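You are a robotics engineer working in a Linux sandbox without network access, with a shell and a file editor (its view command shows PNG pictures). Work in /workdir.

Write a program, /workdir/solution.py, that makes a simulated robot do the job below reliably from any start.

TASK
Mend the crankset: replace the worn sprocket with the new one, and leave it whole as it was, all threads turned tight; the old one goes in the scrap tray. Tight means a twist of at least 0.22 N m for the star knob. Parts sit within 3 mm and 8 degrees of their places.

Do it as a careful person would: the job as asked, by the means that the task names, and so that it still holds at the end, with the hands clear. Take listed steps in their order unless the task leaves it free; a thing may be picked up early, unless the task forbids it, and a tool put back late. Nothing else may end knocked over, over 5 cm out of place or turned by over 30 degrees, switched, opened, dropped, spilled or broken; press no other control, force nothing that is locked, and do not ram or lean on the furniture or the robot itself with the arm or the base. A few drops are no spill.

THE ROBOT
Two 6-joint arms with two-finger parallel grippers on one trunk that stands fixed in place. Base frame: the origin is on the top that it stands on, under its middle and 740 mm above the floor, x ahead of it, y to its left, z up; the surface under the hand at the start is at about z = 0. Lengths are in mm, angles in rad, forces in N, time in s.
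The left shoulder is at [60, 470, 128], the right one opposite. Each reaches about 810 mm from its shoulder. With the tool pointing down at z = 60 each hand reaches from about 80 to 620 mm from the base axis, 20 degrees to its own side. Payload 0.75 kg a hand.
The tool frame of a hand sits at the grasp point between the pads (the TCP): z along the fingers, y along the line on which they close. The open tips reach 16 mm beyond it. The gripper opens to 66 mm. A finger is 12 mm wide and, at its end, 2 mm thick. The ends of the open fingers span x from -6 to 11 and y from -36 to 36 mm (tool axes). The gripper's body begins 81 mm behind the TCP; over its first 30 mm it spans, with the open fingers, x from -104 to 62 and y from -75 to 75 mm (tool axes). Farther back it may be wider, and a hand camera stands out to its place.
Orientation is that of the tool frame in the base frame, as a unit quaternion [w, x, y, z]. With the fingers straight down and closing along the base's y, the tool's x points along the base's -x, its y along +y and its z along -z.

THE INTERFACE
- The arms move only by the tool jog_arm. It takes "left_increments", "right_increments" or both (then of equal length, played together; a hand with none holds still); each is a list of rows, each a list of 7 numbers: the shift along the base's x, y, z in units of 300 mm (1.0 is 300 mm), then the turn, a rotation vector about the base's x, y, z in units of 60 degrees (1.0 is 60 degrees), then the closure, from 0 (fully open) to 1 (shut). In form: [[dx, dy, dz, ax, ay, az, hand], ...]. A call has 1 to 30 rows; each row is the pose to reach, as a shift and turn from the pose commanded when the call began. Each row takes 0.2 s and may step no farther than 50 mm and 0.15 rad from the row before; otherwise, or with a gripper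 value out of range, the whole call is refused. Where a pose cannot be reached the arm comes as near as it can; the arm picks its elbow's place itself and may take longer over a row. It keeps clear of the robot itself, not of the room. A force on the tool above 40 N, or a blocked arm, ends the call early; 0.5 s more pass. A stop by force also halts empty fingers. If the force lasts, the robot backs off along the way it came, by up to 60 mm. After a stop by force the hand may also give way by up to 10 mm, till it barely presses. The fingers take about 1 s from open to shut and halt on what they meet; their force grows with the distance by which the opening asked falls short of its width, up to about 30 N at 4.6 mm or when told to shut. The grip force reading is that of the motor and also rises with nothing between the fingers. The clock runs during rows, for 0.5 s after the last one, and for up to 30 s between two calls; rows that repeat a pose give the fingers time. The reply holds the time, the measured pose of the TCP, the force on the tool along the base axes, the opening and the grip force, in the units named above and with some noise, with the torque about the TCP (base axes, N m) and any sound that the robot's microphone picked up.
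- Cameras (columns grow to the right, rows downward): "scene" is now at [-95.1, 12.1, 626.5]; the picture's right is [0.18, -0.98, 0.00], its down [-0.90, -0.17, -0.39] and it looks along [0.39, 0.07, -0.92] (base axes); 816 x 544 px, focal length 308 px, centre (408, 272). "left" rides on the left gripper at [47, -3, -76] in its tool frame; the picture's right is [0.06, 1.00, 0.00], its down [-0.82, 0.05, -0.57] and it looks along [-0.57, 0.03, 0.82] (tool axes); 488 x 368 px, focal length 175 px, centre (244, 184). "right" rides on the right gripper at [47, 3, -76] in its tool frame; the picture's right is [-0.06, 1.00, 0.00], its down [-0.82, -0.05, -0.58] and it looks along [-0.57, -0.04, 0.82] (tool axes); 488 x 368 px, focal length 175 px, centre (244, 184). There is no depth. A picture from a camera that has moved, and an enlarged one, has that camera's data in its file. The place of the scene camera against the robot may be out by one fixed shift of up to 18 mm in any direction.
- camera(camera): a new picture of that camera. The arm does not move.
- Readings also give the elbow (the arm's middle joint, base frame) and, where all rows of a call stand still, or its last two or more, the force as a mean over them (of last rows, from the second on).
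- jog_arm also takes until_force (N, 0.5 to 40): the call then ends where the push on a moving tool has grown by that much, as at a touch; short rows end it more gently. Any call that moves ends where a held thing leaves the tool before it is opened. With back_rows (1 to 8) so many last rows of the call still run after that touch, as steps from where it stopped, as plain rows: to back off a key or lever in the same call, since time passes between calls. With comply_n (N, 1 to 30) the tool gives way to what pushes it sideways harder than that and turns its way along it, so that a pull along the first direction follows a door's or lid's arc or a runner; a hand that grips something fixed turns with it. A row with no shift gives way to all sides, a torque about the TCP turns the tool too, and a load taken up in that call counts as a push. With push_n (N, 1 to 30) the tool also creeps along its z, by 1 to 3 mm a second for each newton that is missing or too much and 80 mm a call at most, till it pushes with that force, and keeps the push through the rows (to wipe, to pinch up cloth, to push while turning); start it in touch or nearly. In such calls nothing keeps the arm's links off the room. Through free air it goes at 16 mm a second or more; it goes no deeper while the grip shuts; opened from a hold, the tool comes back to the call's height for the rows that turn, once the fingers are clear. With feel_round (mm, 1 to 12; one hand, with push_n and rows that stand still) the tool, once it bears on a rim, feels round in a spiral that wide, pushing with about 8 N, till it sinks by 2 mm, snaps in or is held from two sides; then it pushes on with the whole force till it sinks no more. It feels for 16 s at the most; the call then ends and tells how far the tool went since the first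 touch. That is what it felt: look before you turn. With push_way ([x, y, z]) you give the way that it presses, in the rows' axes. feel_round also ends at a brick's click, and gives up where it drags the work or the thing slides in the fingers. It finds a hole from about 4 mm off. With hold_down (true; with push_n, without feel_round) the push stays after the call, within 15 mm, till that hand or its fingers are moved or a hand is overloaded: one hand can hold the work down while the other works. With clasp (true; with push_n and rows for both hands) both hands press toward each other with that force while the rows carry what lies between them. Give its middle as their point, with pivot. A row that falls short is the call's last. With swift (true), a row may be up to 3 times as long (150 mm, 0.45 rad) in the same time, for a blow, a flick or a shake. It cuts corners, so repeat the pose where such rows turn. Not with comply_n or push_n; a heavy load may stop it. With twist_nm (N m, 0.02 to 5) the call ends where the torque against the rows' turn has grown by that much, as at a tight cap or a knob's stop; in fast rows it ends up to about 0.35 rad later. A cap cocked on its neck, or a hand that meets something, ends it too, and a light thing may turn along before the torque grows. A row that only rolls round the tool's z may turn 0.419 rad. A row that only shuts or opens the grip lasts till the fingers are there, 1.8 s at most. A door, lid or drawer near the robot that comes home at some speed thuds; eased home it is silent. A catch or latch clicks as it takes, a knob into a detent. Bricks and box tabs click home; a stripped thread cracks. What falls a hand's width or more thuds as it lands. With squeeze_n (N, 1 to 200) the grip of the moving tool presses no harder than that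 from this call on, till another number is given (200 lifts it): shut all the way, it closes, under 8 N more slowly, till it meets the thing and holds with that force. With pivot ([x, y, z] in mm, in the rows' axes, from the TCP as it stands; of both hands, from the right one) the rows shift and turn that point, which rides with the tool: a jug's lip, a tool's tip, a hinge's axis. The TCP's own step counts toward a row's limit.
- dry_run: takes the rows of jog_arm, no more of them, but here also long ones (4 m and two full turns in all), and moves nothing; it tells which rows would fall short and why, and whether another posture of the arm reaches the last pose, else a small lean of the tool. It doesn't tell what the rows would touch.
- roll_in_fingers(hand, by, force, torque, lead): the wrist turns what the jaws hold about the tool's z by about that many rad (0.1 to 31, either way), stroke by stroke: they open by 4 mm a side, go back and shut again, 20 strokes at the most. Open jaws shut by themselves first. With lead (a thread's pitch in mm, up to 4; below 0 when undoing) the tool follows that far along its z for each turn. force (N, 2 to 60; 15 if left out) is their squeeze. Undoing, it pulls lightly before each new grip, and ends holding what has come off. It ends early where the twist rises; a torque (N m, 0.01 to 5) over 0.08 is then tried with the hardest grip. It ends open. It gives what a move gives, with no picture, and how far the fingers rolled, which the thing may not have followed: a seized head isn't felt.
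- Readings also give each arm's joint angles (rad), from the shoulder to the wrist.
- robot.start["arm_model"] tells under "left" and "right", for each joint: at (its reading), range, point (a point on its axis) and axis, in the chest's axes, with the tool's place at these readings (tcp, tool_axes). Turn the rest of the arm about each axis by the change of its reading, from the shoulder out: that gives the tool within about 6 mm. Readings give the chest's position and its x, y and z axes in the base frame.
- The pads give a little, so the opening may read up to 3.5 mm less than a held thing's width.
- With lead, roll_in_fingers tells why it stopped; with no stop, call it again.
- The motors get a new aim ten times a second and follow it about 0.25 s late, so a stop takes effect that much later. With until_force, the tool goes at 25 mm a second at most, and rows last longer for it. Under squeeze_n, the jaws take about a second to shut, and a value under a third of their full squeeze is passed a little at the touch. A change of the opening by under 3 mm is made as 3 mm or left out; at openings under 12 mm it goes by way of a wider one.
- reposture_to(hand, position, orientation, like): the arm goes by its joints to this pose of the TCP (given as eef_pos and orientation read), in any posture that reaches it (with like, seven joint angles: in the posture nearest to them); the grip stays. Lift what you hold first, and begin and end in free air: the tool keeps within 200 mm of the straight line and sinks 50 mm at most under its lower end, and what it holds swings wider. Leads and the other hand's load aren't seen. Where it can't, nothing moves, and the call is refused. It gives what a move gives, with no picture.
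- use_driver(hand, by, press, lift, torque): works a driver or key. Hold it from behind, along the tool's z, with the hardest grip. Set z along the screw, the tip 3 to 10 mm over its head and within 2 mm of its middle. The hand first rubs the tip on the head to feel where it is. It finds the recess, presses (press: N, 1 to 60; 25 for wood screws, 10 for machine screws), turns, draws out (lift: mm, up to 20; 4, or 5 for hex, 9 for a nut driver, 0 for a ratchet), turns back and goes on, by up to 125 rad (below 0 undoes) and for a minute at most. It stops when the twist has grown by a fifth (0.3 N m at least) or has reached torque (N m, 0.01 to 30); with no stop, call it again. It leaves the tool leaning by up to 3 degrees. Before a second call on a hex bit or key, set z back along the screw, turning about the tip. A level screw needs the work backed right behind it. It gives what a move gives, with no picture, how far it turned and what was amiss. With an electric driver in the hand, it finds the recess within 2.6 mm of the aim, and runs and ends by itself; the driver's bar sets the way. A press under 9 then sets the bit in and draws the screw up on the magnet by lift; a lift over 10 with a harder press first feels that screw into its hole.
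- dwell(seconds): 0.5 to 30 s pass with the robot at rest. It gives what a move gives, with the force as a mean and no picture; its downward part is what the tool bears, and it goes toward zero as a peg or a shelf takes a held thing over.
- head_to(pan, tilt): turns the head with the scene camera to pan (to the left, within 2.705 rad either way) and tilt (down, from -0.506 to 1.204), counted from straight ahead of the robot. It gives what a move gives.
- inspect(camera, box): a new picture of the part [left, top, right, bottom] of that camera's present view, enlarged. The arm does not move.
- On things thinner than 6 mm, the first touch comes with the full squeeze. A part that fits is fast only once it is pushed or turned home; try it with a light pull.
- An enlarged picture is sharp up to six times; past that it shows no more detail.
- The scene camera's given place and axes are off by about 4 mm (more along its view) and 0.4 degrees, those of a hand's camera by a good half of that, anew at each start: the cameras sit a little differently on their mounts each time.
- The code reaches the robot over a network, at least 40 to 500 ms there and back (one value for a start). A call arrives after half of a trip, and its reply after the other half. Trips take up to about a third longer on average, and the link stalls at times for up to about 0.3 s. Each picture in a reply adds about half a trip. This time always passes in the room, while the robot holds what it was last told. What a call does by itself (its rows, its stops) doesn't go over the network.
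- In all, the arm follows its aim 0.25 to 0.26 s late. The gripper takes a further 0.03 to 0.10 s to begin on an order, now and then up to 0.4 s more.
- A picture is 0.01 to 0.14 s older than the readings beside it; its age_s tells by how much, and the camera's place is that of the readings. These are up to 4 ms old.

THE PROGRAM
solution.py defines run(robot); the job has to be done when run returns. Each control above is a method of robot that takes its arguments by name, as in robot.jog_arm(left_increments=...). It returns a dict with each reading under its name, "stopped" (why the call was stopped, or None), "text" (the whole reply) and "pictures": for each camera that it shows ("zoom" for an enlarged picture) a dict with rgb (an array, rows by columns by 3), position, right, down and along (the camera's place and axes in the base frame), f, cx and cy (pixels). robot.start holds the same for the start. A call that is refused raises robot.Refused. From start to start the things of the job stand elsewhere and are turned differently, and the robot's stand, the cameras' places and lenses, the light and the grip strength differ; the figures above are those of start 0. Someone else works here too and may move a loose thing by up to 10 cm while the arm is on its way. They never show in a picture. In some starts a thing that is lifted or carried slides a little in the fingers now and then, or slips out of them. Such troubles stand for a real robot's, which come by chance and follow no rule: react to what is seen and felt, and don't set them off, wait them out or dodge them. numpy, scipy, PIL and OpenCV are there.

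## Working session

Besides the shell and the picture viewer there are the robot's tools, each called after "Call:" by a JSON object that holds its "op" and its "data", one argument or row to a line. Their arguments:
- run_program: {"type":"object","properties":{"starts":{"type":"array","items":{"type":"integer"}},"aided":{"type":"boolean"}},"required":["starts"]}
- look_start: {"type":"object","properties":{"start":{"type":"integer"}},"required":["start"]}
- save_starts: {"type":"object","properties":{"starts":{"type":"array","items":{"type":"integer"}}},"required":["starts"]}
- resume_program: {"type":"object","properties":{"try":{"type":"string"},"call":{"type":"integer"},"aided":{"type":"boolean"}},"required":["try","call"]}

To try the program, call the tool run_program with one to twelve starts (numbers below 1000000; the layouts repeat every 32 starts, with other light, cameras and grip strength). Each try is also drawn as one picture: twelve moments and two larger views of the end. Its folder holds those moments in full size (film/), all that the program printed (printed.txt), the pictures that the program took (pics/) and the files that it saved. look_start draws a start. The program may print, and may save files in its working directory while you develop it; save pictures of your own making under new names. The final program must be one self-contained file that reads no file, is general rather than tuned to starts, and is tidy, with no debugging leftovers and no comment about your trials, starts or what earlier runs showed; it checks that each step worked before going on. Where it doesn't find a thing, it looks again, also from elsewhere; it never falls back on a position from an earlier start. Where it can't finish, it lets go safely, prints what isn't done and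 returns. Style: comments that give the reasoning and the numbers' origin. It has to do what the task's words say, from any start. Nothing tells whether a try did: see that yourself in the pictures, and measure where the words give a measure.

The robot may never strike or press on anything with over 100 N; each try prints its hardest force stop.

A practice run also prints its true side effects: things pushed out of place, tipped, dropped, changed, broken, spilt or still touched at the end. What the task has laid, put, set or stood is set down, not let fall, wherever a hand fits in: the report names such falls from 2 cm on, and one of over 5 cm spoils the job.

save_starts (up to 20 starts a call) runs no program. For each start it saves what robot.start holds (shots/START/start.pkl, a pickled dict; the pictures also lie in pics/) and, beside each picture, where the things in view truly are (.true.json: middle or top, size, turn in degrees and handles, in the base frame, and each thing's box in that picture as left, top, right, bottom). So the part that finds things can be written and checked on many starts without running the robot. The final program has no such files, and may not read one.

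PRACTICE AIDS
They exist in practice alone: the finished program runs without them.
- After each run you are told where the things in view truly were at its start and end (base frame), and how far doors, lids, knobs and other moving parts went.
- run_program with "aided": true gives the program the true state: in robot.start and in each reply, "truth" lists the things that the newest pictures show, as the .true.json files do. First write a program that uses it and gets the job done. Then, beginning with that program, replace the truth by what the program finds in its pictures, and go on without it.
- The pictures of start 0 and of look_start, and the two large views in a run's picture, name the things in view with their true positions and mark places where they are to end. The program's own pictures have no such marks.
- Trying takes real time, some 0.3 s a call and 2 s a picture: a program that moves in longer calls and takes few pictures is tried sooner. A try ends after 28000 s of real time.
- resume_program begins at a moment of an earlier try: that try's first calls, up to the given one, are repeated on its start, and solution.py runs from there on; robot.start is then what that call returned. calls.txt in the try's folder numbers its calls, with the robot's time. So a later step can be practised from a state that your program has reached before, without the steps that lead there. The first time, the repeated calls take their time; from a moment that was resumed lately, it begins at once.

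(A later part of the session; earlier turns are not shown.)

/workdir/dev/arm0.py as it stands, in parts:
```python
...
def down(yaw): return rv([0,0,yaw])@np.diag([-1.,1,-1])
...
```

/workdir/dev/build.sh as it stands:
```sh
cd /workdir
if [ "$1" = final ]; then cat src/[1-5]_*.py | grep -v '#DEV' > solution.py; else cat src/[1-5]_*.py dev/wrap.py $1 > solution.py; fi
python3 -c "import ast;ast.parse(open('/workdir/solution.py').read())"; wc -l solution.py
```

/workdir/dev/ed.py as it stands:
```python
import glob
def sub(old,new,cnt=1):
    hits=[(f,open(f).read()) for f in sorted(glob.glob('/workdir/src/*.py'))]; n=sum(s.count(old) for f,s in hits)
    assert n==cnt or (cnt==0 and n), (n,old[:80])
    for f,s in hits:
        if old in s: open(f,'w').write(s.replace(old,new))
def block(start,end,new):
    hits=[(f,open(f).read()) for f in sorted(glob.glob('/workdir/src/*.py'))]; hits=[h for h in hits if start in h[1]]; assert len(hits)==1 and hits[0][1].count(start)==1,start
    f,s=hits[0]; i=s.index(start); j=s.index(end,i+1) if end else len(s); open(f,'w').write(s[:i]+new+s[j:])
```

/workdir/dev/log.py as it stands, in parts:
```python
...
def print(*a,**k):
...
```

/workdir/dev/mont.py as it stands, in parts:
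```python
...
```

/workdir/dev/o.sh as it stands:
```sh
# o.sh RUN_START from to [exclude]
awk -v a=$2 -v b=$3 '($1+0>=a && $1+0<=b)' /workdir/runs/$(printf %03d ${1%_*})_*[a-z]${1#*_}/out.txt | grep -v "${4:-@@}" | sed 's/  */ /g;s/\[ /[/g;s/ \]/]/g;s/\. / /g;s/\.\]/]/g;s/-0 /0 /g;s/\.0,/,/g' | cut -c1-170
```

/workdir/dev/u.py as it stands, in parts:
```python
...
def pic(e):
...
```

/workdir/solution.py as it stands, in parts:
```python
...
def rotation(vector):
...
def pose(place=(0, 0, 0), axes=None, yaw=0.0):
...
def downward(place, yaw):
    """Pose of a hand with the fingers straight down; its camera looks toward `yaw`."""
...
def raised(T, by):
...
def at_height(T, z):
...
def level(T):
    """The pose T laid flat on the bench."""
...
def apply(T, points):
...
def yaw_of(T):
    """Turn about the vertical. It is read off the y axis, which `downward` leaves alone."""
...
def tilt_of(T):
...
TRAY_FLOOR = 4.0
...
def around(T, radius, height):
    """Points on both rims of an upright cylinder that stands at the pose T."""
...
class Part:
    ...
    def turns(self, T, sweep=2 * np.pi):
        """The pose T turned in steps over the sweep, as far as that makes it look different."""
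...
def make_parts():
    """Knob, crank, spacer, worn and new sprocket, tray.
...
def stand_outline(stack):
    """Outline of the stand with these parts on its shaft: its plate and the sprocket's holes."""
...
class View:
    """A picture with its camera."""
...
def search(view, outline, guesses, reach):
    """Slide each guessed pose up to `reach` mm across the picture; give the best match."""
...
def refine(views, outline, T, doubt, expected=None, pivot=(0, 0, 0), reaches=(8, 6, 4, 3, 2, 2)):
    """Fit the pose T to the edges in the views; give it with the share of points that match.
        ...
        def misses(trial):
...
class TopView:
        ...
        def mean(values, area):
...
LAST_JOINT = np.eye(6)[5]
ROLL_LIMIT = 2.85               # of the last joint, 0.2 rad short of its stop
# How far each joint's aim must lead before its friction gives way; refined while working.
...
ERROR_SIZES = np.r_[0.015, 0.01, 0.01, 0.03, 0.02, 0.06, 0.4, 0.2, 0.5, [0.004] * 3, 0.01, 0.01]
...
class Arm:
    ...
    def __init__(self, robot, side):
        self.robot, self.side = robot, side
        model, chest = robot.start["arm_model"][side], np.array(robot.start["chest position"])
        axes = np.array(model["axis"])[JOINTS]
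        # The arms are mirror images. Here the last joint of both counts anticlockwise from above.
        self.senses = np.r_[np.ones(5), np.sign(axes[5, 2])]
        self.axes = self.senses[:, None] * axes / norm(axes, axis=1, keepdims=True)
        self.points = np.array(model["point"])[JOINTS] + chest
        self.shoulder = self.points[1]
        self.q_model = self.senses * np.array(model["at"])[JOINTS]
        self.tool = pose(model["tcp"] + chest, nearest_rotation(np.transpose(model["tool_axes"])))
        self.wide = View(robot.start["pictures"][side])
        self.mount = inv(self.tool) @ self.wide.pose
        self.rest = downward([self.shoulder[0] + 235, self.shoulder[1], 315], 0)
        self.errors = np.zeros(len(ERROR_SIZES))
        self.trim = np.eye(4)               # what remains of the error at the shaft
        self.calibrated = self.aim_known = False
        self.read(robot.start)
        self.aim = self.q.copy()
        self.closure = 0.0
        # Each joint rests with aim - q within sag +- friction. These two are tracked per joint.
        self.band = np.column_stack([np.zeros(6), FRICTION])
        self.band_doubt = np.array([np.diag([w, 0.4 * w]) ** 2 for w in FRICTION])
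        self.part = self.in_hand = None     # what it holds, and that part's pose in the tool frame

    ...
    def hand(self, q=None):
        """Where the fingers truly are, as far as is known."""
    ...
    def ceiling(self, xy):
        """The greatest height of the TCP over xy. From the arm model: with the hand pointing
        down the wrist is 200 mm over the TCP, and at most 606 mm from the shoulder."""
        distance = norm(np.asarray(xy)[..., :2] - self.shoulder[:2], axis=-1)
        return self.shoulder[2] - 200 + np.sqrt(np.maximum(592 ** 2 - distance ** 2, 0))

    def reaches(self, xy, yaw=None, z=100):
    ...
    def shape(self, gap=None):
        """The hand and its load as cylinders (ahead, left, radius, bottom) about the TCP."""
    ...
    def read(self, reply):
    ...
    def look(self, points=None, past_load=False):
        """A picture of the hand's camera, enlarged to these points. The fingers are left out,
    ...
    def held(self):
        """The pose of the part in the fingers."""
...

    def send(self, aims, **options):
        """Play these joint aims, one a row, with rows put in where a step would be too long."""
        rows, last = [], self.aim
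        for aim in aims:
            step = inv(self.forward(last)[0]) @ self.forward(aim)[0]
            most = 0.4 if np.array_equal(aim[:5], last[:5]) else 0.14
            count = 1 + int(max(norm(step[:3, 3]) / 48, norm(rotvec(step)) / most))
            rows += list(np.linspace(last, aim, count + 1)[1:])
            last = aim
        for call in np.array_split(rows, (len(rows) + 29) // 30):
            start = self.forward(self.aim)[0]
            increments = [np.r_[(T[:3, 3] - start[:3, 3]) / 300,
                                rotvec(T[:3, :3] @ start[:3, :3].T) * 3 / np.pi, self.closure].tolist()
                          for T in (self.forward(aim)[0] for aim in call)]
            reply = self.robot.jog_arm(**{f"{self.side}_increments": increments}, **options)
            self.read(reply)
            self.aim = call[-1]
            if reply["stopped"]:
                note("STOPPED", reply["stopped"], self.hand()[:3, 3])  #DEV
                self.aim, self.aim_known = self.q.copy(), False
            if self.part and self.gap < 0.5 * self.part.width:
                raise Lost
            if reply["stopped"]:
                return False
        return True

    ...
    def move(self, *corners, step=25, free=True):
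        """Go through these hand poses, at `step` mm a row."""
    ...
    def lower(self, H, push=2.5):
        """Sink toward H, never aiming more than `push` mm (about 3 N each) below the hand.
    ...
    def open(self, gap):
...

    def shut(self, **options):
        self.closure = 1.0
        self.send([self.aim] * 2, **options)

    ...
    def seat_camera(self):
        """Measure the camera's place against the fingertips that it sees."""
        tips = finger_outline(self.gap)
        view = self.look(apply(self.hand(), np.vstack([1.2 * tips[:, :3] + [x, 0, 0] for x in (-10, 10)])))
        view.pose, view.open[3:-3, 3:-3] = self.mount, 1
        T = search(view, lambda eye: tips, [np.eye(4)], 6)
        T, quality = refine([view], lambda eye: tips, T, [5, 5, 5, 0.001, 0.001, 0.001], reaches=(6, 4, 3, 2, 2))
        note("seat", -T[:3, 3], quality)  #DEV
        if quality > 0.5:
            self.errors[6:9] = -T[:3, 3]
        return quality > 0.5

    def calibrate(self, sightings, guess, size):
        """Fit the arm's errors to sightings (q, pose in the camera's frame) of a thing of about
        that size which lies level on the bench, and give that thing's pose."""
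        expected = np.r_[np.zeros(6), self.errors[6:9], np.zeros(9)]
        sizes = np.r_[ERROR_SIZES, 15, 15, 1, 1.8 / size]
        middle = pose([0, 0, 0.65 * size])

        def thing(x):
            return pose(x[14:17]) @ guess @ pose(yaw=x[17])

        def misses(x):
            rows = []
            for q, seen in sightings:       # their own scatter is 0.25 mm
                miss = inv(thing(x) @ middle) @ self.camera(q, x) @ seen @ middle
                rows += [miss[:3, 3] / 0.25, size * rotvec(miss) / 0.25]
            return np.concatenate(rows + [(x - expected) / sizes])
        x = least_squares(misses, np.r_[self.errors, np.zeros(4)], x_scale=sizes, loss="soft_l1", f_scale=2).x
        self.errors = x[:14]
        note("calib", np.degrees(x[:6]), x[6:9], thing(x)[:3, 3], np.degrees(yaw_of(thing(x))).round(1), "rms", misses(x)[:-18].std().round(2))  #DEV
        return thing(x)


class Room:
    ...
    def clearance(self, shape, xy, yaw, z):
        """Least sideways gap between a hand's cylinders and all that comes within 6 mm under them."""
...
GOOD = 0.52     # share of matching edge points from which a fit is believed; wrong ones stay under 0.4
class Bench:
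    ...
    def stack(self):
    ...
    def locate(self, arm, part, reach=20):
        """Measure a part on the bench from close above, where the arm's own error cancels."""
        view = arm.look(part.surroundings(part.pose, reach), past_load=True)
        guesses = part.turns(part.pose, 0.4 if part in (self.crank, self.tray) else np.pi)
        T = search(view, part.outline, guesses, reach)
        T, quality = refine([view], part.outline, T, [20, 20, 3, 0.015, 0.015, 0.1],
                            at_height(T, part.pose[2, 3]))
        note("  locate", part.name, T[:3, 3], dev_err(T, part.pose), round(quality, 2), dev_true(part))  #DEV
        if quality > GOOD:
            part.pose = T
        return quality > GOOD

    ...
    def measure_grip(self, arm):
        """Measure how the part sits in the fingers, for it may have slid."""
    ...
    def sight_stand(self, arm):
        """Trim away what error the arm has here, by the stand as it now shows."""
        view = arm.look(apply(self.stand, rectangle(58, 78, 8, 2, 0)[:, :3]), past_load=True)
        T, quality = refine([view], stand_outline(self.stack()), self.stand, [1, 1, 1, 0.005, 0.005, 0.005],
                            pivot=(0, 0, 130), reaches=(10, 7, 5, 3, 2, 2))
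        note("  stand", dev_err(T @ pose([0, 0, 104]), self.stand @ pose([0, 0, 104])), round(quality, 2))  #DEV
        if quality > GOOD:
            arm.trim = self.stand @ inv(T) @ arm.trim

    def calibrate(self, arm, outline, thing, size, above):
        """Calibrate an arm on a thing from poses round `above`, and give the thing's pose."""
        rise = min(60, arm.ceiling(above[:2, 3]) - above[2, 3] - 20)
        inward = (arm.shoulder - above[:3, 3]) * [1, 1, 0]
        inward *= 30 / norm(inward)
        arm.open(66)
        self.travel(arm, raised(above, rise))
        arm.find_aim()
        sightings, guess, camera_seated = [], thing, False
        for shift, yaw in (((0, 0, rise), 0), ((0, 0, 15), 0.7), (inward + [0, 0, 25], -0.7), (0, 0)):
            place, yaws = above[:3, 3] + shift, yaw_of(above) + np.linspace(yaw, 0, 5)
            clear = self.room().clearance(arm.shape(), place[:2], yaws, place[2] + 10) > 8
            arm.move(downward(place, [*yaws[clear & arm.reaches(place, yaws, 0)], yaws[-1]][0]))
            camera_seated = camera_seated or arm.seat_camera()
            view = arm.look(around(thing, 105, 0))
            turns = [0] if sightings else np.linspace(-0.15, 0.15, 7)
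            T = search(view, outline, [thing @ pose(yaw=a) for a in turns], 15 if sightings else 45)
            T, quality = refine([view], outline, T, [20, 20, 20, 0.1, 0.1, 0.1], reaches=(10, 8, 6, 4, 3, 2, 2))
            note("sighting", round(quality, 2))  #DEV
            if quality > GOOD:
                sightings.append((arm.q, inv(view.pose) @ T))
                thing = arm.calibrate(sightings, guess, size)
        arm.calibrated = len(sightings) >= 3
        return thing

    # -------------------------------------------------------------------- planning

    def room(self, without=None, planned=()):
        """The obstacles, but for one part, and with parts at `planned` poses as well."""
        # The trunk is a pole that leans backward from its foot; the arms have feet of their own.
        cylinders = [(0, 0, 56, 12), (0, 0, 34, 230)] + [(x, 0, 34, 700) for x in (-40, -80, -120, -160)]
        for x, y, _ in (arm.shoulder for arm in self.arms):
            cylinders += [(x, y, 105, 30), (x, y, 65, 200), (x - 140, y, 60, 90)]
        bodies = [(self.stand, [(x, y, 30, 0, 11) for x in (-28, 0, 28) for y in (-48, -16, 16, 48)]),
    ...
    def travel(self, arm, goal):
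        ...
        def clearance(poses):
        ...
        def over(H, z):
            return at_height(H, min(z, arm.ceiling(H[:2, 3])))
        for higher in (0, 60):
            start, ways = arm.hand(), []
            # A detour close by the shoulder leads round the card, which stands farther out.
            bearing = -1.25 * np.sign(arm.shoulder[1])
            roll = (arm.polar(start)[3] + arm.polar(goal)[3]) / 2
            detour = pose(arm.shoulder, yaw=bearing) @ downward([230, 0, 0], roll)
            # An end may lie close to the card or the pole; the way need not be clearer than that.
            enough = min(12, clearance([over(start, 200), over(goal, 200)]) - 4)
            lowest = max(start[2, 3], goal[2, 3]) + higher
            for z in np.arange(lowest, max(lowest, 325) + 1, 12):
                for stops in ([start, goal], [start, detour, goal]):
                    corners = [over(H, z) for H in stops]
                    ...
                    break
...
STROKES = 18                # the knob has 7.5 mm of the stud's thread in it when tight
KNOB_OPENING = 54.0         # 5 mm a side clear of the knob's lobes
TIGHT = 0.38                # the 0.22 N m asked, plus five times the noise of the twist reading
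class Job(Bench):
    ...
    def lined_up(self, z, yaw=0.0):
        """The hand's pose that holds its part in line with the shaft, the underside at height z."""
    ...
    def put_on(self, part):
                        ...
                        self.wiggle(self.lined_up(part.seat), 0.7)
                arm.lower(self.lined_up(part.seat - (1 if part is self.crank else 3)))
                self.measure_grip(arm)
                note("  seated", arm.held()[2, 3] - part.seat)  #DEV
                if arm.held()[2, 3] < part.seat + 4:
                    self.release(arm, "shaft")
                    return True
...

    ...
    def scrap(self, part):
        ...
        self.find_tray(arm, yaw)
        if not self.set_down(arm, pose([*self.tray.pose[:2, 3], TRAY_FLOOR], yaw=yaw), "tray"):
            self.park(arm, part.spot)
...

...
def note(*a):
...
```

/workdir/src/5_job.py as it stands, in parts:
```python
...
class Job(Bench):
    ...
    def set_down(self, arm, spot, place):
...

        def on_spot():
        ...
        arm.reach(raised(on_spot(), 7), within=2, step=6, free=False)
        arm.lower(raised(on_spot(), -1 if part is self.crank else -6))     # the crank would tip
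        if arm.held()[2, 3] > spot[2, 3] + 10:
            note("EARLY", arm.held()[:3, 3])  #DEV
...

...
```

```bash
cd /workdir/dev && cat > e30.py <<'EOF'
from ed import *
block('''        sightings, guess, camera_seated = [], thing, False''','''    # -------------------------------------------------------------------- planning''','''        sightings, guess, misfit = [], thing, 0
        for shift, yaw in (((0, 0, rise), 0), ((0, 0, 15), 0.7), (inward + [0, 0, 25], -0.7), (0, 0)):
            place, yaws = above[:3, 3] + shift, yaw_of(above) + np.linspace(yaw, 0, 5)
            clear = self.room().clearance(arm.shape(), place[:2], yaws, place[2] + 10) > 8
            arm.move(downward(place, [*yaws[clear & arm.reaches(place, yaws, 0)], yaws[-1]][0]))
            if not arm.camera_seat.any():
                arm.seat_camera()
            view = arm.look(around(thing, 105, 0))
            # Until the first sighting the hand may lean about its wrist by 6 degrees and more.
            wrist = raised(arm.hand(), WRIST)[:3, 3]
            guesses = [thing] if sightings else [
                pose(wrist, rotation([a, b, 0])) @ pose(-wrist) @ thing @ pose(yaw=c)
                for a in (0, -0.07, 0.07) for b in (0, -0.07, 0.07) for c in np.linspace(-0.15, 0.15, 7)]
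            T, quality = refine([view], outline, search(view, outline, guesses, 30),
                                [20, 20, 20, 0.1, 0.1, 0.1], reaches=(10, 8, 6, 4, 3, 2, 2))
            note("sighting", round(quality, 2))  #DEV
            if quality > GOOD:
                sightings.append((quality, arm.q, inv(view.pose) @ T))
                thing, misfit = arm.calibrate(sightings, guess, size)
                if misfit > 1:              # mm; they disagree, so the poorest fit was a wrong one
                    sightings = sorted(sightings, key=lambda sighting: sighting[0])[1:]
                    thing, misfit = arm.calibrate(sightings, guess, size)
        arm.calibrated = len(sightings) >= 3 and misfit <= 1
        return thing

''')
sub('''            self.errors[6:9] = -T[:3, 3]
        return quality > 0.5
''','''            self.errors[6:9] = self.camera_seat = -T[:3, 3]
''')
sub('''        self.errors = np.zeros(len(ERROR_SIZES))
''','''        self.errors = np.zeros(len(ERROR_SIZES))
        self.camera_seat = np.zeros(3)      # as measured on the fingers
''')
sub('''        """Fit the arm's errors to sightings (q, pose in the camera's frame) of a thing of about
        that size which lies level on the bench, and give that thing's pose."""
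        expected = np.r_[np.zeros(6), self.errors[6:9], np.zeros(9)]''','''        """Fit the arm's errors to sightings (quality, q, pose in the camera's frame) of a thing
        of about that size which lies level on the bench. Give its pose and the misfit left."""
        expected = np.r_[np.zeros(6), self.camera_seat, np.zeros(9)]''')
sub('''            for q, seen in sightings:       # their own''','''            for _, q, seen in sightings:    # their own''')
sub('''misses(x)[:-18].std().round(2))  #DEV
        return thing(x)''','''round(norm(misses(x)[:-18]) / np.sqrt(6 * len(sightings) + 1), 2))  #DEV
        return thing(x), 0.25 * norm(misses(x)[:-18]) / np.sqrt(max(6 * len(sightings), 1))''')
sub('''ROLL_LIMIT = 2.85 ''','''WRIST = 200                     # from the TCP back to the wrist's pitch axis, by the arm model
ROLL_LIMIT = 2.85 ''')
sub('''        """The greatest height of the TCP over xy. From the arm model: with the hand pointing
        down the wrist is 200 mm over the TCP, and at most 606 mm from the shoulder."""''','''        """The greatest height of the TCP over xy with the hand pointing down. By the arm model
        the wrist gets 606 mm from the shoulder; 14 mm less keeps the elbow bent."""''')
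sub('''self.shoulder[2] - 200 + np.sqrt''','''self.shoulder[2] - WRIST + np.sqrt''')
# stand: search before refine
sub('''        T, quality = refine([view], stand_outline(self.stack()), self.stand, [1, 1, 1, 0.005, 0.005, 0.005],
                            pivot=(0, 0, 130), reaches=(10, 7, 5, 3, 2, 2))
''','''        outline = stand_outline(self.stack())
        fits = [refine([view], outline, T, [1, 1, 1, 0.005, 0.005, 0.005], self.stand, (0, 0, 130),
                       (10, 7, 5, 3, 2, 2)) for T in (self.stand, search(view, outline, [self.stand], 8))]
        T, quality = fits[fits[1][1] > fits[0][1] + 0.05]
''')
sub('''fits[fits[1][1] > fits[0][1] + 0.05]''','''fits[1] if fits[1][1] > fits[0][1] + 0.05 else fits[0]''')
# seat checks
sub('''                arm.lower(self.lined_up(part.seat - (1 if part is self.crank else 3)))
                self.measure_grip(arm)
''','''                arm.lower(self.lined_up(part.seat - (1 if part is self.crank else 3)))
                if part is self.crank:
                    self.measure_grip(arm)
''')
sub('''if arm.held()[2, 3] < part.seat + 4:''','''if arm.held()[2, 3] < part.seat + SEATED:''')
sub('''< part.seat + 4
                and''','''< part.seat + SEATED
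                and''')
sub('''KNOB_OPENING = 54.0 ''','''SEATED = 6.5                # a part stuck on the shoulder is 15 mm high or more, the loose crank up to 4
KNOB_OPENING = 54.0 ''')
sub('''clearance([over(start, 200), over(goal, 200)]) - 4)''','''clearance([over(H, max(H[2, 3], 200)) for H in (start, goal)]) - 4)''')
# tray
sub('''        T, quality = refine([view], part.outline, T, [20, 20, 3, 0.015, 0.015, 0.1],
                            at_height(T, part.pose[2, 3]))
''','''        # Only the tray is large enough for its height and lean to show in one picture.
        doubt = [20, 20, 15, 0.06, 0.06, 0.1] if part is self.tray else [20, 20, 3, 0.015, 0.015, 0.1]
        T, quality = refine([view], part.outline, T, doubt, at_height(T, part.pose[2, 3]))
''')
sub('''pose([*self.tray.pose[:2, 3], TRAY_FLOOR], yaw=yaw)''','''pose(apply(self.tray.pose, (0, 0, TRAY_FLOOR)), yaw=yaw)''')
sub('''def send(self, aims, **options):''','''def send(self, aims):''')
sub('''increments}, **options)''','''increments})''')
sub('''    def shut(self, **options):
        self.closure = 1.0
        self.send([self.aim] * 2, **options)''','''    def shut(self):
        self.closure = 1.0
        self.send([self.aim] * 2)''')
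EOF
python3 e30.py && bash build.sh && cat > t22.py <<'EOF'
from u import *
exec(open('/workdir/solution.py').read())
P=make_parts(); tray=P[5]
for d in sorted(glob.glob('/workdir/runs/01[23]_*')):
    L=pickle.load(open(d+'/log.pkl','rb')); o=[]
    for l in open(d+'/out.txt'):
        w=l.split()
        if len(w)>2 and w[1]=='locate' and w[2]=='scrap':
            e=L[int(w[0])]; v=View(pic(e)); v.pose=e[3]['T']; v.open=np.unpackbits(e[3]['open'])[:v.open.size].reshape(v.open.shape)
            T,_,g=e[3]['fits'][-1]
            T=search(v,tray.outline,tray.turns(level(T),.4),60)
            T2,q=refine([v],tray.outline,T,[20,20,15,.06,.06,.1],at_height(T,0))
            o.append(f'{g.mean():.2f}->{q:.2f} z{T2[2,3]:.0f} t{np.degrees(tilt_of(T2)):.1f} n{len(g)}')
    print(d[-11:],o)
EOF
python3 t22.py
```

```text
1680 solution.py
/012_start0 ['0.95->0.76 z4 t0.7 n73', '1.00->0.76 z3 t1.0 n75']
/012_start2 ['0.96->0.59 z-4 t5.2 n89', '0.91->0.81 z-5 t1.1 n93']
/012_start3 ['0.97->0.52 z-7 t1.8 n64', '0.96->0.86 z-9 t1.2 n82']
/012_start5 ['0.86->0.74 z-8 t1.6 n72', '1.00->0.85 z-6 t1.3 n74']
/012_start6 ['0.62->0.77 z-3 t1.8 n91', '0.80->0.78 z-4 t1.0 n97']
/012_start7 ['0.54->0.93 z-2 t2.7 n99', '0.97->0.75 z-3 t2.6 n92']
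/012_start8 ['0.98->0.86 z-4 t2.1 n50', '0.99->0.73 z-4 t1.7 n75']
/012_start9 ['0.85->0.78 z-1 t0.6 n54', '0.94->0.71 z-2 t1.2 n98']
013_start10 ['0.80->0.95 z-7 t2.4 n105', '0.88->0.84 z-8 t1.3 n97', '0.76->0.87 z-7 t0.4 n156']
013_start11 ['0.69->0.87 z-2 t0.3 n81', '0.80->0.85 z-2 t0.2 n156']
013_start12 ['0.80->0.84 z0 t1.6 n90', '0.87->0.87 z1 t1.4 n156']
013_start13 ['0.97->0.97 z-5 t0.9 n70', '0.86->0.86 z-4 t1.0 n156']
013_start14 ['0.95->0.96 z-3 t2.8 n98', '0.81->0.88 z-6 t1.1 n156']
013_start15 ['0.88->0.87 z-1 t0.7 n100', '0.85->0.85 z-1 t1.0 n155']
013_start16 ['0.76->0.92 z-2 t0.3 n108', '0.86->0.87 z-2 t0.4 n159']
013_start17 ['0.80->0.85 z-2 t0.9 n112', '0.92->0.92 z-2 t0.8 n93', '0.92->0.92 z-2 t1.0 n156']
013_start18 ['0.90->0.91 z-4 t1.0 n81', '0.82->0.86 z-7 t0.3 n154']
013_start19 []
013_start21 ['0.50->0.92 z6 t0.8 n119', '0.85->0.83 z5 t0.6 n158']
013_start25 ['0.88->0.89 z-3 t0.7 n83', '0.80->0.79 z-3 t0.7 n153']
```

```bash
cd /workdir/runs && for s in 10 11 12 13 14 15 16 17 18 21 25; do echo -n "$s: "; grep lower 013_start$s/out.txt | tail -1 | sed 's/  */ /g' | tr '\n' ' '; grep "locate worn" 013_start$s/out.txt | tail -1 | sed 's/  */ /g' | cut -c1-150; done
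```

```text
10: 583 lower 2.5 [ 1.9 1.3 7.9 0.2 -0.2 -0.1] [-0. 3. 1.] 587 locate worn sprocket [ 68.6 -153.7 1.3] [-1.5 0.7 -2.7 -0. -0.5 0.2] 0.68 T[69.0, -158.0, 15.0],89.0,0
11: 555 lower 2.5 [ 0.7 -0.5 4.7 0.2 -0.2 0. ] [ 0. -2. 13.] 559 locate worn sprocket [ 129.6 -212.4 4.3] [ 0.4 -0.1 0.3 0.1 -1.2 -0.1] 0.89 T[118.0, -211.0, 15.0],90.0,0
12: 676 lower 2.5 [ 0.9 -2.4 10. -0.7 -0.2 0.4] [ 0. -6. 8.] 680 locate worn sprocket [127.7 150.9 6.6] [-1.5 -0.7 2.6 -0.6 0.9 -0.3] 0.82 T[127.0, 155.0, 15.0],-88.0,0
13: 773 lower 2.5 [-0.1 -0.9 4.1 -0.3 0.2 -0.2] [-1. -0. 16.] 777 locate worn sprocket [ 124.5 -219.6 2.3] [-0.9 -0.5 -1.7 0.4 0.1 0.1] 0.82 T[120.0, -213.0, 15.0],89.0,0
14: 553 lower 2.5 [-0.3 0.4 3. 0.4 -0.1 -0.2] [ 0. -7. 8.] 557 locate worn sprocket [ 16.6 -160.2 0. ] [-0.7 0.3 -4. 0. 0.6 0.5] 0.89 T[18.0, -160.0, 15.0],90.0,0
15: 561 lower 2.5 [-0.1 -0.1 5.9 -0.4 -0.2 -0.1] [-2. 3. 3.] 565 locate worn sprocket [127.3 157. 2.8] [-0.2 -0.4 -1.2 -0.3 0.8 0.4] 0.84 T[128.0, 159.0, 15.0],-105.0,0
16: 517 lower 2.5 [ 0.3 0.8 6. 0.3 -0.3 -0.2] [0. 2. 7.] 521 locate worn sprocket [ 125.1 -205.2 3.6] [ 1.3 -0.1 -0.4 0.2 -0.5 -0.3] 0.86 T[122.0, -205.0, 15.0],89.0,0
17: 569 lower 2.5 [ 1.1 -1.4 12.8 -0.7 -0.2 0.2] [-0. 2. 0.] 573 locate worn sprocket [141.1 160.2 4.5] [ 0.5 1.2 0.5 -0.4 0.1 0.2] 0.77 T[132.0, 158.0, 15.0],-91.0,0
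18: 679 lower 2.5 [-0.1 0.6 6.6 0.2 0. 0.1] [0. 2. 3.] 683 locate worn sprocket [ 77.2 -162.1 1.4] [ 0.4 -0.2 -2.6 -0.4 -0.8 0.3] 0.81 T[70.0, -160.0, 15.0],0.0,0
21: 585 lower 2.5 [-1.8 0.2 15.4 0.1 -0.1 -0.1] [-0. -2. 9.] 589 locate worn sprocket [124. 262. 9.3] [-1.7 0.7 5.3 -0.3 -0.5 0.1] 0.75 T[118.0, 268.0, 15.0],-169.0,0
25: 583 lower 2.5 [-0.5 -2.1 14. -0.3 -0.3 -0.3] [0. 2. 2.] 587 locate worn sprocket [ 19.2 -210. 2.9] [-1.4 0.6 -1.1 0. -1.1 -0. ] 0.83 T[17.0, -211.0, 15.0],-1.0,0
```

```bash
cd /workdir/dev && cat > dr.py <<'EOF'
import sys,glob,re,numpy as np
def nums(s): return [float(x) for x in re.findall(r'-?\d+\.?\d*',s)]
R={}
for run in sys.argv[1:]:
  for d in sorted(glob.glob(f'/workdir/runs/{int(run):03d}_*')):
    last=None
    for l in open(d+'/out.txt'):
        w=l.split()
        if len(w)<2: continue
        br=re.findall(r'\[([^\]]*)\]',l)
        if w[1]=='lower': last=(int(w[0]),nums(br[0])[2],nums(br[1])[2])
        if w[1]=='locate' and last and int(w[0])-last[0]<=5:
            R.setdefault(w[2],[]).append((last[1]-(1 if w[2]=='crank' else 6)+(4 if '15.0]' in l else 0)*(int(run)<14)-nums(br[1])[2]-(4 if '15.0]' in l else 0)*(int(run)<14),last[2]))
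for k,v in R.items():
    v=np.array(v); print(k,len(v),'drop',np.percentile(v[:,0],[0,50,80,100]).round(1),'force',np.percentile(v[:,1],[0,50,100]))
EOF
python3 dr.py 12 13
```

```text
star 20 drop [-2.7 -1.  -0.4  7.4] force [ 1. 14. 23.]
crank 34 drop [-1.7  2.   2.8  7.6] force [ 2.  6. 22.]
spacer 32 drop [-1.9 -0.4  1.6  9.7] force [ 0.  11.5 24. ]
worn 42 drop [-3.5 -1.2  1.1  9.1] force [-3.  9. 17.]
new 8 drop [-2.2 -1.  -0.8  0.4] force [ 4.  10.5 16. ]
scrap 8 drop [-5.7  1.2  6.   8.5] force [ 3.   8.5 15. ]
```

```bash
cd /workdir/dev && cat > e31.py <<'EOF'
from ed import *
sub('''        arm.lower(raised(on_spot(), -1 if part is self.crank else -6))     # the crank would tip
''','''        arm.lower(raised(on_spot(), -1 if part is self.crank else -6), push=5)     # the crank would tip
''')
EOF
python3 e31.py && bash build.sh
```

```text
1680 solution.py
```

Call:
{"op": "run_program", "data": {
  "starts": [19,20,22,23,24,26,27,28,29,30,31,21],
  "aided": true
}}

```text
start 19: the program ran to its end; ended at 338 s after 205 calls; force stops 0; side effects: none; picture: runs/014_start19/film.png
truly, at the start (base frame, mm): new sprocket middle [189.0, 8.0, 11.0], turned -146.0 degrees; shaft spacer middle [50.0, 240.0, 80.0], turned 90.0 degrees; crank arm middle [98.0, 240.0, 122.0], turned 0.0 degrees; star knob middle [50.0, 240.0, 119.0], turned 90.0 degrees; worn sprocket middle [50.0, 240.0, 61.0], turned 90.0 degrees; scrap tray top [70.0, -160.0, 4.0], turned 90.0 degrees
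truly, at the end (base frame, mm): new sprocket middle [189.0, 8.0, 11.0], turned -146.0 degrees; shaft spacer middle [50.0, 240.0, 80.0], turned 90.0 degrees; crank arm middle [185.0, 149.0, 32.0], turned 2.0 degrees; star knob middle [226.0, 217.0, 14.0], turned 70.0 degrees; worn sprocket middle [50.0, 240.0, 61.0], turned 90.0 degrees; scrap tray top [70.0, -160.0, 4.0], turned 90.0 degrees
Stopped: the spacer could not be gripped on the shaft. Not done: remove the spacer; remove the worn sprocket; fit the new sprocket; fit the spacer; fit the crank; fit the star knob; scrap the worn sprocket.
calls 206 time 338.2 cpu 7

start 20: the program ran to its end; ended at 894 s after 536 calls; force stops 0; side effects: none; picture: runs/014_start20/film.png
truly, at the start (base frame, mm): new sprocket middle [270.0, 16.0, 11.0], turned -78.0 degrees; shaft spacer middle [150.0, 140.0, 80.0], turned 90.0 degrees; crank arm middle [198.0, 140.0, 122.0], turned 0.0 degrees; star knob middle [150.0, 140.0, 119.0], turned 90.0 degrees; worn sprocket middle [150.0, 140.0, 61.0], turned 90.0 degrees; scrap tray top [247.0, -156.0, 4.0], turned -178.0 degrees
truly, at the end (base frame, mm): new sprocket middle [150.0, 140.0, 61.0], turned -90.0 degrees; shaft spacer middle [150.0, 140.0, 80.0], turned 90.0 degrees; crank arm middle [198.0, 140.0, 122.0], turned -1.0 degrees; star knob middle [150.0, 140.0, 119.0], turned -166.0 degrees; worn sprocket middle [248.0, -155.0, 15.0], turned 91.0 degrees; scrap tray top [247.0, -156.0, 4.0], turned -178.0 degrees; scrap tray middle [247.0, -156.0, 16.0], turned -178.0 degrees
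The new sprocket is on, the star knob is tight and the worn one is in the tray.
calls 537 time 893.6 cpu 23

start 22: the program ran to its end; ended at 1061 s after 540 calls; force stops 0; side effects: none; picture: runs/014_start22/film.png
truly, at the start (base frame, mm): new sprocket middle [175.0, 262.0, 11.0], turned 28.0 degrees; shaft spacer middle [50.0, 140.0, 80.0], turned 90.0 degrees; crank arm middle [98.0, 140.0, 122.0], turned 0.0 degrees; star knob middle [50.0, 140.0, 119.0], turned 90.0 degrees; worn sprocket middle [50.0, 140.0, 61.0], turned 90.0 degrees; scrap tray top [70.0, -260.0, 4.0], turned 90.0 degrees; scrap tray middle [70.0, -260.0, 16.0], turned 90.0 degrees
truly, at the end (base frame, mm): new sprocket middle [50.0, 140.0, 61.0], turned 0.0 degrees; shaft spacer middle [50.0, 140.0, 80.0], turned 90.0 degrees; crank arm middle [98.0, 140.0, 122.0], turned -1.0 degrees; star knob middle [50.0, 140.0, 119.0], turned -149.0 degrees; worn sprocket middle [69.0, -265.0, 15.0], turned 90.0 degrees; scrap tray top [70.0, -260.0, 4.0], turned 90.0 degrees; scrap tray middle [70.0, -260.0, 16.0], turned 90.0 degrees
The new sprocket is on, the star knob is tight and the worn one is in the tray.
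calls 541 time 1060.7 cpu 23

start 23: the program ran to its end; ended at 889 s after 543 calls; force stops 0; side effects: none; picture: runs/014_start23/film.png
truly, at the start (base frame, mm): new sprocket middle [199.0, 68.0, 11.0], turned 108.0 degrees; shaft spacer middle [50.0, 240.0, 80.0], turned 90.0 degrees; crank arm middle [98.0, 240.0, 122.0], turned 0.0 degrees; star knob middle [50.0, 240.0, 119.0], turned 90.0 degrees; worn sprocket middle [50.0, 240.0, 61.0], turned 90.0 degrees; scrap tray top [70.0, -160.0, 4.0], turned 90.0 degrees
truly, at the end (base frame, mm): new sprocket middle [50.0, 240.0, 61.0], turned 90.0 degrees; shaft spacer middle [50.0, 240.0, 80.0], turned 90.0 degrees; crank arm middle [98.0, 238.0, 122.0], turned -2.0 degrees; star knob middle [50.0, 240.0, 119.0], turned -149.0 degrees; worn sprocket middle [70.0, -160.0, 15.0], turned 89.0 degrees; scrap tray top [70.0, -160.0, 4.0], turned 90.0 degrees
The new sprocket is on, the star knob is tight and the worn one is in the tray.
calls 544 time 889.0 cpu 25

start 24: the program ran to its end; ended at 915 s after 545 calls; force stops 0; side effects: none; picture: runs/014_start24/film.png
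truly, at the start (base frame, mm): new sprocket middle [121.0, 117.0, 11.0], turned -93.0 degrees; shaft spacer middle [0.0, 240.0, 80.0], turned 90.0 degrees; crank arm middle [48.0, 240.0, 122.0], turned 0.0 degrees; star knob middle [0.0, 240.0, 119.0], turned 90.0 degrees; worn sprocket middle [0.0, 240.0, 61.0], turned 90.0 degrees; scrap tray top [20.0, -160.0, 4.0], turned 90.0 degrees
truly, at the end (base frame, mm): new sprocket middle [0.0, 240.0, 61.0], turned -90.0 degrees; shaft spacer middle [0.0, 240.0, 80.0], turned 90.0 degrees; crank arm middle [48.0, 238.0, 122.0], turned -2.0 degrees; star knob middle [0.0, 240.0, 119.0], turned -102.0 degrees; worn sprocket middle [22.0, -159.0, 15.0], turned 91.0 degrees; scrap tray top [20.0, -160.0, 4.0], turned 90.0 degrees
The new sprocket is on, the star knob is tight and the worn one is in the tray.
calls 546 time 914.6 cpu 24

start 26: the program ran to its end; ended at 1021 s after 592 calls; force stops 0; side effects: none; picture: runs/014_start26/film.png
truly, at the start (base frame, mm): new sprocket middle [141.0, 72.0, 11.0], turned 4.0 degrees; shaft spacer middle [50.0, 240.0, 80.0], turned 90.0 degrees; crank arm middle [98.0, 240.0, 122.0], turned 0.0 degrees; star knob middle [50.0, 240.0, 119.0], turned 90.0 degrees; worn sprocket middle [50.0, 240.0, 61.0], turned 90.0 degrees; scrap tray top [70.0, -160.0, 4.0], turned 90.0 degrees
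truly, at the end (base frame, mm): new sprocket middle [50.0, 240.0, 61.0], turned 180.0 degrees; shaft spacer middle [50.0, 240.0, 80.0], turned 90.0 degrees; crank arm middle [98.0, 239.0, 122.0], turned -2.0 degrees; star knob middle [50.0, 240.0, 119.0], turned 166.0 degrees; worn sprocket middle [69.0, -159.0, 15.0], turned 90.0 degrees; scrap tray top [70.0, -160.0, 4.0], turned 90.0 degrees
The new sprocket is on, the star knob is tight and the worn one is in the tray.
calls 593 time 1020.8 cpu 26

start 27: the program ran to its end; ended at 909 s after 571 calls; force stops 0; side effects: none; picture: runs/014_start27/film.png
truly, at the start (base frame, mm): new sprocket middle [146.0, 124.0, 11.0], turned -66.0 degrees; shaft spacer middle [0.0, 140.0, 80.0], turned 90.0 degrees; crank arm middle [48.0, 140.0, 122.0], turned 0.0 degrees; star knob middle [0.0, 140.0, 119.0], turned 90.0 degrees; worn sprocket middle [0.0, 140.0, 61.0], turned 90.0 degrees; scrap tray top [20.0, -260.0, 4.0], turned 90.0 degrees
truly, at the end (base frame, mm): new sprocket middle [0.0, 140.0, 61.0], turned -90.0 degrees; shaft spacer middle [0.0, 140.0, 80.0], turned 88.0 degrees; crank arm middle [48.0, 140.0, 122.0], turned -1.0 degrees; star knob middle [0.0, 140.0, 119.0], turned -164.0 degrees; worn sprocket middle [20.0, -261.0, 15.0], turned 89.0 degrees; scrap tray top [20.0, -259.0, 4.0], turned 90.0 degrees
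The new sprocket is on, the star knob is tight and the worn one is in the tray.
calls 572 time 909.0 cpu 24

start 28: the program ran to its end; ended at 455 s after 258 calls; force stops 0; side effects: none; picture: runs/014_start28/film.png
truly, at the start (base frame, mm): new sprocket middle [133.0, 59.0, 11.0], turned 43.0 degrees; shaft spacer middle [50.0, 190.0, 80.0], turned 90.0 degrees; crank arm middle [98.0, 190.0, 122.0], turned 0.0 degrees; star knob middle [50.0, 190.0, 119.0], turned 90.0 degrees; worn sprocket middle [50.0, 190.0, 61.0], turned 90.0 degrees; scrap tray top [70.0, -210.0, 4.0], turned 90.0 degrees
truly, at the end (base frame, mm): new sprocket middle [133.0, 59.0, 11.0], turned 43.0 degrees; shaft spacer middle [51.0, 189.0, 103.0], turned 90.0 degrees; crank arm middle [-76.0, 239.0, 32.0], turned 79.0 degrees; star knob middle [162.0, 285.0, 14.0], turned 161.0 degrees; worn sprocket middle [50.0, 190.0, 61.0], turned 90.0 degrees; scrap tray top [70.0, -210.0, 4.0], turned 90.0 degrees
Stopped: the spacer was not found upright on the bench. Not done: remove the spacer; remove the worn sprocket; fit the new sprocket; fit the spacer; fit the crank; fit the star knob; scrap the worn sprocket.
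calls 259 time 454.9 cpu 14

start 29: the program ran to its end; ended at 781 s after 503 calls; force stops 0; side effects: none; picture: runs/014_start29/film.png
truly, at the start (base frame, mm): new sprocket middle [172.0, 66.0, 11.0], turned 40.0 degrees; shaft spacer middle [150.0, 240.0, 80.0], turned 90.0 degrees; crank arm middle [198.0, 240.0, 122.0], turned 0.0 degrees; star knob middle [150.0, 240.0, 119.0], turned 90.0 degrees; worn sprocket middle [150.0, 240.0, 61.0], turned 90.0 degrees; scrap tray top [170.0, -160.0, 4.0], turned 90.0 degrees
truly, at the end (base frame, mm): new sprocket middle [150.0, 240.0, 61.0], turned 0.0 degrees; shaft spacer middle [150.0, 240.0, 80.0], turned 90.0 degrees; crank arm middle [200.0, 240.0, 119.0], turned 0.0 degrees; star knob middle [39.0, 195.0, 20.0], turned -13.0 degrees; worn sprocket middle [293.0, 12.0, 11.0], turned 94.0 degrees; scrap tray top [170.0, -160.0, 4.0], turned 90.0 degrees
Stopped: the star knob was not found upright on the bench. Not done: fit the star knob; scrap the worn sprocket.
calls 504 time 780.6 cpu 31

start 30: the program ran to its end; ended at 392 s after 205 calls; force stops 0; side effects: cd crank is still touched; picture: runs/014_start30/film.png
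truly, at the start (base frame, mm): new sprocket middle [-1.0, -170.0, 11.0], turned 96.0 degrees; shaft spacer middle [150.0, -240.0, 80.0], turned -90.0 degrees; crank arm middle [102.0, -240.0, 122.0], turned -180.0 degrees; star knob middle [150.0, -240.0, 119.0], turned -90.0 degrees; worn sprocket middle [150.0, -240.0, 61.0], turned -90.0 degrees; scrap tray top [130.0, 160.0, 4.0], turned -90.0 degrees; sealed grease tub middle [520.0, -520.0, 30.0], turned -103.0 degrees; leaflet middle [371.0, 2.0, 133.0], turned -106.0 degrees
truly, at the end (base frame, mm): new sprocket middle [-1.0, -170.0, 11.0], turned 96.0 degrees; shaft spacer middle [150.0, -240.0, 80.0], turned -90.0 degrees; crank arm middle [368.0, -377.0, 418.0], turned -156.0 degrees; star knob middle [347.0, -372.0, 14.0], turned -70.0 degrees; worn sprocket middle [150.0, -240.0, 61.0], turned -90.0 degrees; scrap tray top [130.0, 160.0, 4.0], turned -90.0 degrees; sealed grease tub middle [520.0, -520.0, 30.0], turned -103.0 degrees
Stopped: the crank could not be set down. Not done: remove the crank; remove the spacer; remove the worn sprocket; fit the new sprocket; fit the spacer; fit the crank; fit the star knob; scrap the worn sprocket.
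The right hand could not be cleared: Refused('row 1 steps farther than a row can; nothing moved')
calls 205 time 391.1 cpu 9

start 31: the program ran to its end; ended at 850 s after 541 calls; force stops 0; side effects: none; picture: runs/014_start31/film.png
truly, at the start (base frame, mm): new sprocket middle [193.0, 118.0, 11.0], turned 150.0 degrees; shaft spacer middle [50.0, 240.0, 80.0], turned 90.0 degrees; crank arm middle [98.0, 240.0, 122.0], turned 0.0 degrees; star knob middle [50.0, 240.0, 119.0], turned 90.0 degrees; worn sprocket middle [50.0, 240.0, 61.0], turned 90.0 degrees; scrap tray top [70.0, -160.0, 4.0], turned 90.0 degrees
truly, at the end (base frame, mm): new sprocket middle [50.0, 240.0, 61.0], turned -180.0 degrees; shaft spacer middle [50.0, 240.0, 80.0], turned 90.0 degrees; crank arm middle [98.0, 239.0, 122.0], turned -1.0 degrees; star knob middle [50.0, 240.0, 119.0], turned -163.0 degrees; worn sprocket middle [68.0, -162.0, 15.0], turned 92.0 degrees; scrap tray top [70.0, -160.0, 4.0], turned 90.0 degrees
The new sprocket is on, the star knob is tight and the worn one is in the tray.
calls 542 time 849.7 cpu 23

start 21: the program ran to its end; ended at 963 s after 615 calls; force stops 0; side effects: none; picture: runs/014_start21/film.png
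truly, at the start (base frame, mm): new sprocket middle [14.0, -177.0, 11.0], turned -138.0 degrees; shaft spacer middle [150.0, -140.0, 80.0], turned -90.0 degrees; crank arm middle [102.0, -140.0, 122.0], turned -180.0 degrees; star knob middle [150.0, -140.0, 119.0], turned -90.0 degrees; worn sprocket middle [150.0, -140.0, 61.0], turned -90.0 degrees; scrap tray top [130.0, 260.0, 4.0], turned -90.0 degrees; sealed grease tub middle [520.0, -420.0, 30.0], turned -103.0 degrees
truly, at the end (base frame, mm): new sprocket middle [150.0, -140.0, 61.0], turned -90.0 degrees; shaft spacer middle [150.0, -140.0, 80.0], turned -90.0 degrees; crank arm middle [102.0, -140.0, 122.0], turned 179.0 degrees; star knob middle [150.0, -140.0, 119.0], turned 3.0 degrees; worn sprocket middle [131.0, 261.0, 15.0], turned -166.0 degrees; scrap tray top [130.0, 259.0, 4.0], turned -90.0 degrees; sealed grease tub middle [520.0, -420.0, 30.0], turned -103.0 degrees; scrap tray middle [130.0, 259.0, 16.0], turned -90.0 degrees
The new sprocket is on, the star knob is tight and the worn one is in the tray.
calls 616 time 963.2 cpu 26
```

```bash
cd /workdir/dev && python3 s.py 14 19 28 29 30; echo; bash o.sh 14_19 0 21 travel; bash o.sh 14_19 160 205 "travel\|spot"
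```

```text
## 014_start19
## 014_start28
   159 reach 5 [3.1 3 109.5 -0.6 0 6.3] [1 -0 2]
   160 EARLY [-73.7 228.7 216]
   166 grip crank [-0 -0.3 -0.1 -0.8 -1 0] [50.2 -0.2 14.8] 0.59 17.3 T[-58, 260, 55.0],68,0
   173 reach 5 [-10 -18.3 6.9 -1.4 0.9 8.4] [0 -1 0]
   183 travel [295 470 315] -156.0 z 315.0 2 -30 -30
   196 reach 5 [-7.5 -9.6 6.1 -1.2 0.2 8] [0 -4 0]
   203 reach 5 [-6.1 -8.4 4.6 -1.1 -0 8.2] [0 -7 1]
   205 STOPPED stopped in row 10 (left hand): the held thing left the tool; the commanded pose is now the measured one [43.5 176.2 133.1]
   205 LOST spacer [43.5 176.2 133.1]
   215 shaft spacer [2.5 -1.5 22 0.8 0.4 -1] 0.48 T[51, 189, 103.0],90,10
   218 spot spacer [-61.5 311 -1.6] -42.0 0.26
   219 spot spacer [77.5 230.3 32.2] 42.0 0.0
   222 spot spacer [-60 306.1 0.3] -29.0 0.25
   223 spot spacer [-312 535.4 -1.5] 35.0 0.08
   224 spot spacer [-311.9 535.4 -1.6] 36.0 0.07
   225 spot spacer [-291.5 469 -0.4] -16.0 0.36
   228 spot spacer [-63.1 312.5 -1.9] 42.0 0.22
   229 spot spacer [76.8 225.7 36.1] 28.0 0.0
   232 spot spacer [-61.5 310.9 -1.3] -42.0 0.26
   233 spot spacer [86.6 243.2 0.5] 35.0 0.0
   240 spot spacer [-72.4 295.4 -3.4] -34.0 0.28
   245 spot spacer [-71.1 294.9 -2.2] 42.0 0.29
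   246 spot spacer [-307.8 499.2 -3.5] 29.0 0.33
   250 spot spacer [-77.3 302.6 0.5] 28.0 0.33
   254 spot spacer [-71.2 297 -1.9] -35.0 0.33
   255 travel [83 138 229] -60.0 z 231.0 2 3 3
## 014_start29
   170 grip crank [-0.4 -0.1 3.8 1.9 4.8 0.2] [50.7 0 14.5] 0.84 17.2 T[42, 157, 59.0],-29,4
   223 grip worn [1.5 0.2 -3.9 -0.1 -0.1 3.2] [-1 0.3 27.1] 0.83 31.2 T[294, 17, 24.0],94,0
   227 reach 3 [-0.6 1.6 -4.6 0.4 0.2 -0.1] [-2 6 -4]
   357 shaft crank [-0.8 -0.1 3.2 -0.6 6.2 -0] 0.83 T[200, 240, 119.0],0,5
   359 locate knob [42.8 231.5 -0.4] [14.3 -15.3 0.1 -0 0 12.6] 0.02 T[15, 331, 14.0],168,0
   376 reach 5 [0.8 1 17.6 0.7 -0.3 -0] [-0 2 3]
   391 reach 5 [1.1 2.6 15.4 1.2 -0.3 -0] [0 0 3]
   392 EARLY [25.1 333.4 27.7]
   406 reach 5 [0.7 7.4 5.9 2.5 0.3 0.5] [0 2 -1]
   407 EARLY [47.3 170.1 13]
   421 reach 5 [0.9 10 2.1 2.9 -0.1 -0] [1 -1 1]
   428 == fit knob
   437 reach 5 [-0.5 8.4 0.2 1.9 0.1 0.1] [1 -2 2]
   444 reach 5 [-0.4 6.6 3.5 2.1 -0.3 0] [-1 4 -2]
   449 locate knob [43.6 185.2 -1.2] [-3.1 3.1 -0.8 -0.1 0 6] 0.21 T[39, 195, 20.0],-13,90
   453 spot knob [44.4 184.9 -0.6] -5.0 0.36
   454 spot knob [236 -231.9 0.9] -19.0 0.28
   455 spot knob [238.2 -108.5 -0.7] 28.0 0.33
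   456 spot knob [124 -231.6 -0.1] 2.0 0.22
   459 spot knob [45.3 188.8 -1.9] -5.0 0.39
   460 spot knob [234.8 -227.7 1.5] 7.0 0.37
   461 spot knob [240.7 -106.4 -2.5] 21.0 0.34
   462 spot knob [125.2 -228.8 -0.7] -0.0 0.19
   465 spot knob [42.5 183.2 -1.1] -4.0 0.32
   466 spot knob [235.5 -234.5 -1.8] -20.0 0.24
   467 spot knob [236.8 -110.6 -1.4] 21.0 0.33
   468 spot knob [114.1 -230.7 -0.3] 16.0 0.3
   471 spot knob [44.9 185.4 -2.6] -5.0 0.36
   472 spot knob [237 -232.9 -0.8] -20.0 0.24
   473 spot knob [239.5 -108.1 -1.1] 30.0 0.29
   474 spot knob [124.2 -231.6 -0.3] 0.0 0.26
   478 spot knob [226 -95.1 1.8] -13.0 0.24
   479 spot knob [200.8 -94.5 -0.6] 2.0 0.28
   487 spot knob [42.6 182.7 -1.4] -6.0 0.44
   488 spot knob [115.8 -92.9 -1.4] 27.0 0.4
   492 spot knob [43.3 183.6 -1.6] -6.0 0.37
   493 spot knob [117.4 -235.1 1.2] 25.0 0.4
   494 spot knob [117.4 -92.3 -1.5] 17.0 0.37
   495 spot knob [113.7 -123.4 -1.9] 28.0 0.2
   499 spot knob [40.9 189.2 -2.3] 17.0 0.35
   500 spot knob [222.3 -235.5 0.9] -25.0 0.34
   501 spot knob [225.1 -86.1 -1.5] -27.0 0.3
   502 spot knob [226.8 -241.1 -1.6] -25.0 0.41
## 014_start30
   160 reach 5 [3.1 2.7 161.3 0.1 1 7.5] [5 1 1]
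   161 EARLY [308.7 -317.6 332.2]
   175 reach 5 [14.8 6.4 191.7 0.3 1.6 6.4] [2 2 -0]
   176 EARLY [333.8 -306.3 380]
   189 reach 5 [38.3 -48.9 260.1 0.6 -0.2 -5.8] [6 2 4]
   190 EARLY [396.5 -390.8 386.6]
   203 reach 5 [51.8 -27.6 250.8 1.2 -0.9 -3.5] [7 2 5]
   204 EARLY [417.8 -357.4 389.9]

3 crankset [46.2 248.5 5] -0.1 0.73
5 spot new sprocket [187.5 15.7 -5] 34.0 0.94
11 aim [6.8 -19.2 0] [[2.6 -6.2 -0.1 -6.4 -11.8 -0.8]
 [2.8 14 9.8 4 6.8 2.3]]
13 seat [-1 -2.4 -1.1] 1.0
14 sighting 1.0
14 calib [0.1 0.1 0 -4.3 4.4 -2.7] [-1 -2.4 -1.2] [44.9 245.3 -0.3] 0.0 rms 0.08
16 sighting 0.92
16 calib [-0.3 0.1 0 -4.6 4.4 -3.6] [-1 -2.4 -1.2] [47 245.1 -0.3] -0.4 rms 0.3
18 sighting 0.88
18 calib [0.6 1 -0.5 -5 4.3 -1.7] [-0.5 -2.4 -1.5] [44.2 240.7 -1] 0.5 rms 0.66
20 sighting 1.0
20 calib [0.4 1.2 -0.6 -4.9 4.2 -2.1] [-0.6 -2.4 -1.5] [44.6 239.8 -1] 0.3 rms 0.69
20 == remove star knob
162 grip crank [-0.4 0.2 1.5 0.8 0.5 0.1] [50.5 0.1 16.1] 0.76 17.2 T[186, 149, 59.0],0,0
166 reach 3 [-0.4 0.2 -1.4 -0.4 0.2 0.2] [-2 6 1]
167 lower 5 [0.3 -1.4 2.7 -0.4 0.1 0] [-1 4 0]
168 lower 3.2 [-0.8 0 -0.5 -0.3 0.3 -0] [0 -1 2]
172 locate crank [131.5 151.3 -3.5] [-0.5 0.5 -3.5 -0.4 0 1.5] 0.75 T[185, 149, 32.0],2,1
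172 == remove spacer
177 stand [-0.4 -1.5 0.3 -0.2 0.2 -0] 0.94
179 reach 1 [0 0.7 -1.4 0.1 0.2 -0] [0 -2 4]
182 reach 2 [0.1 0.1 -0.7 -0.2 -0.1 -0.1] [2 6 -1]
183 shut spacer 31.1 [0 6 0]
186 stand [0.4 0.2 0 0 0 -0] 0.97
189 reach 2 [1.1 0 -0.7 -0.3 0 -0.1] [0 0 4]
193 reach 3 [0.1 -0.2 -2.6 0 0.2 -0] [1 -3 3]
194 shut spacer 31.1 [1 -3 6]
197 stand [0.3 -0.1 -0.1 -0.1 -0.1 0] 0.94
200 reach 2 [-0.2 -0.4 -0.4 -0.2 -0.2 -0.4] [1 0 4]
201 reach 0 [0.1 -0.3 -0.4 0 0 0.1] [-1 0 5]
202 shut spacer 31.1 [0 1 1]
```

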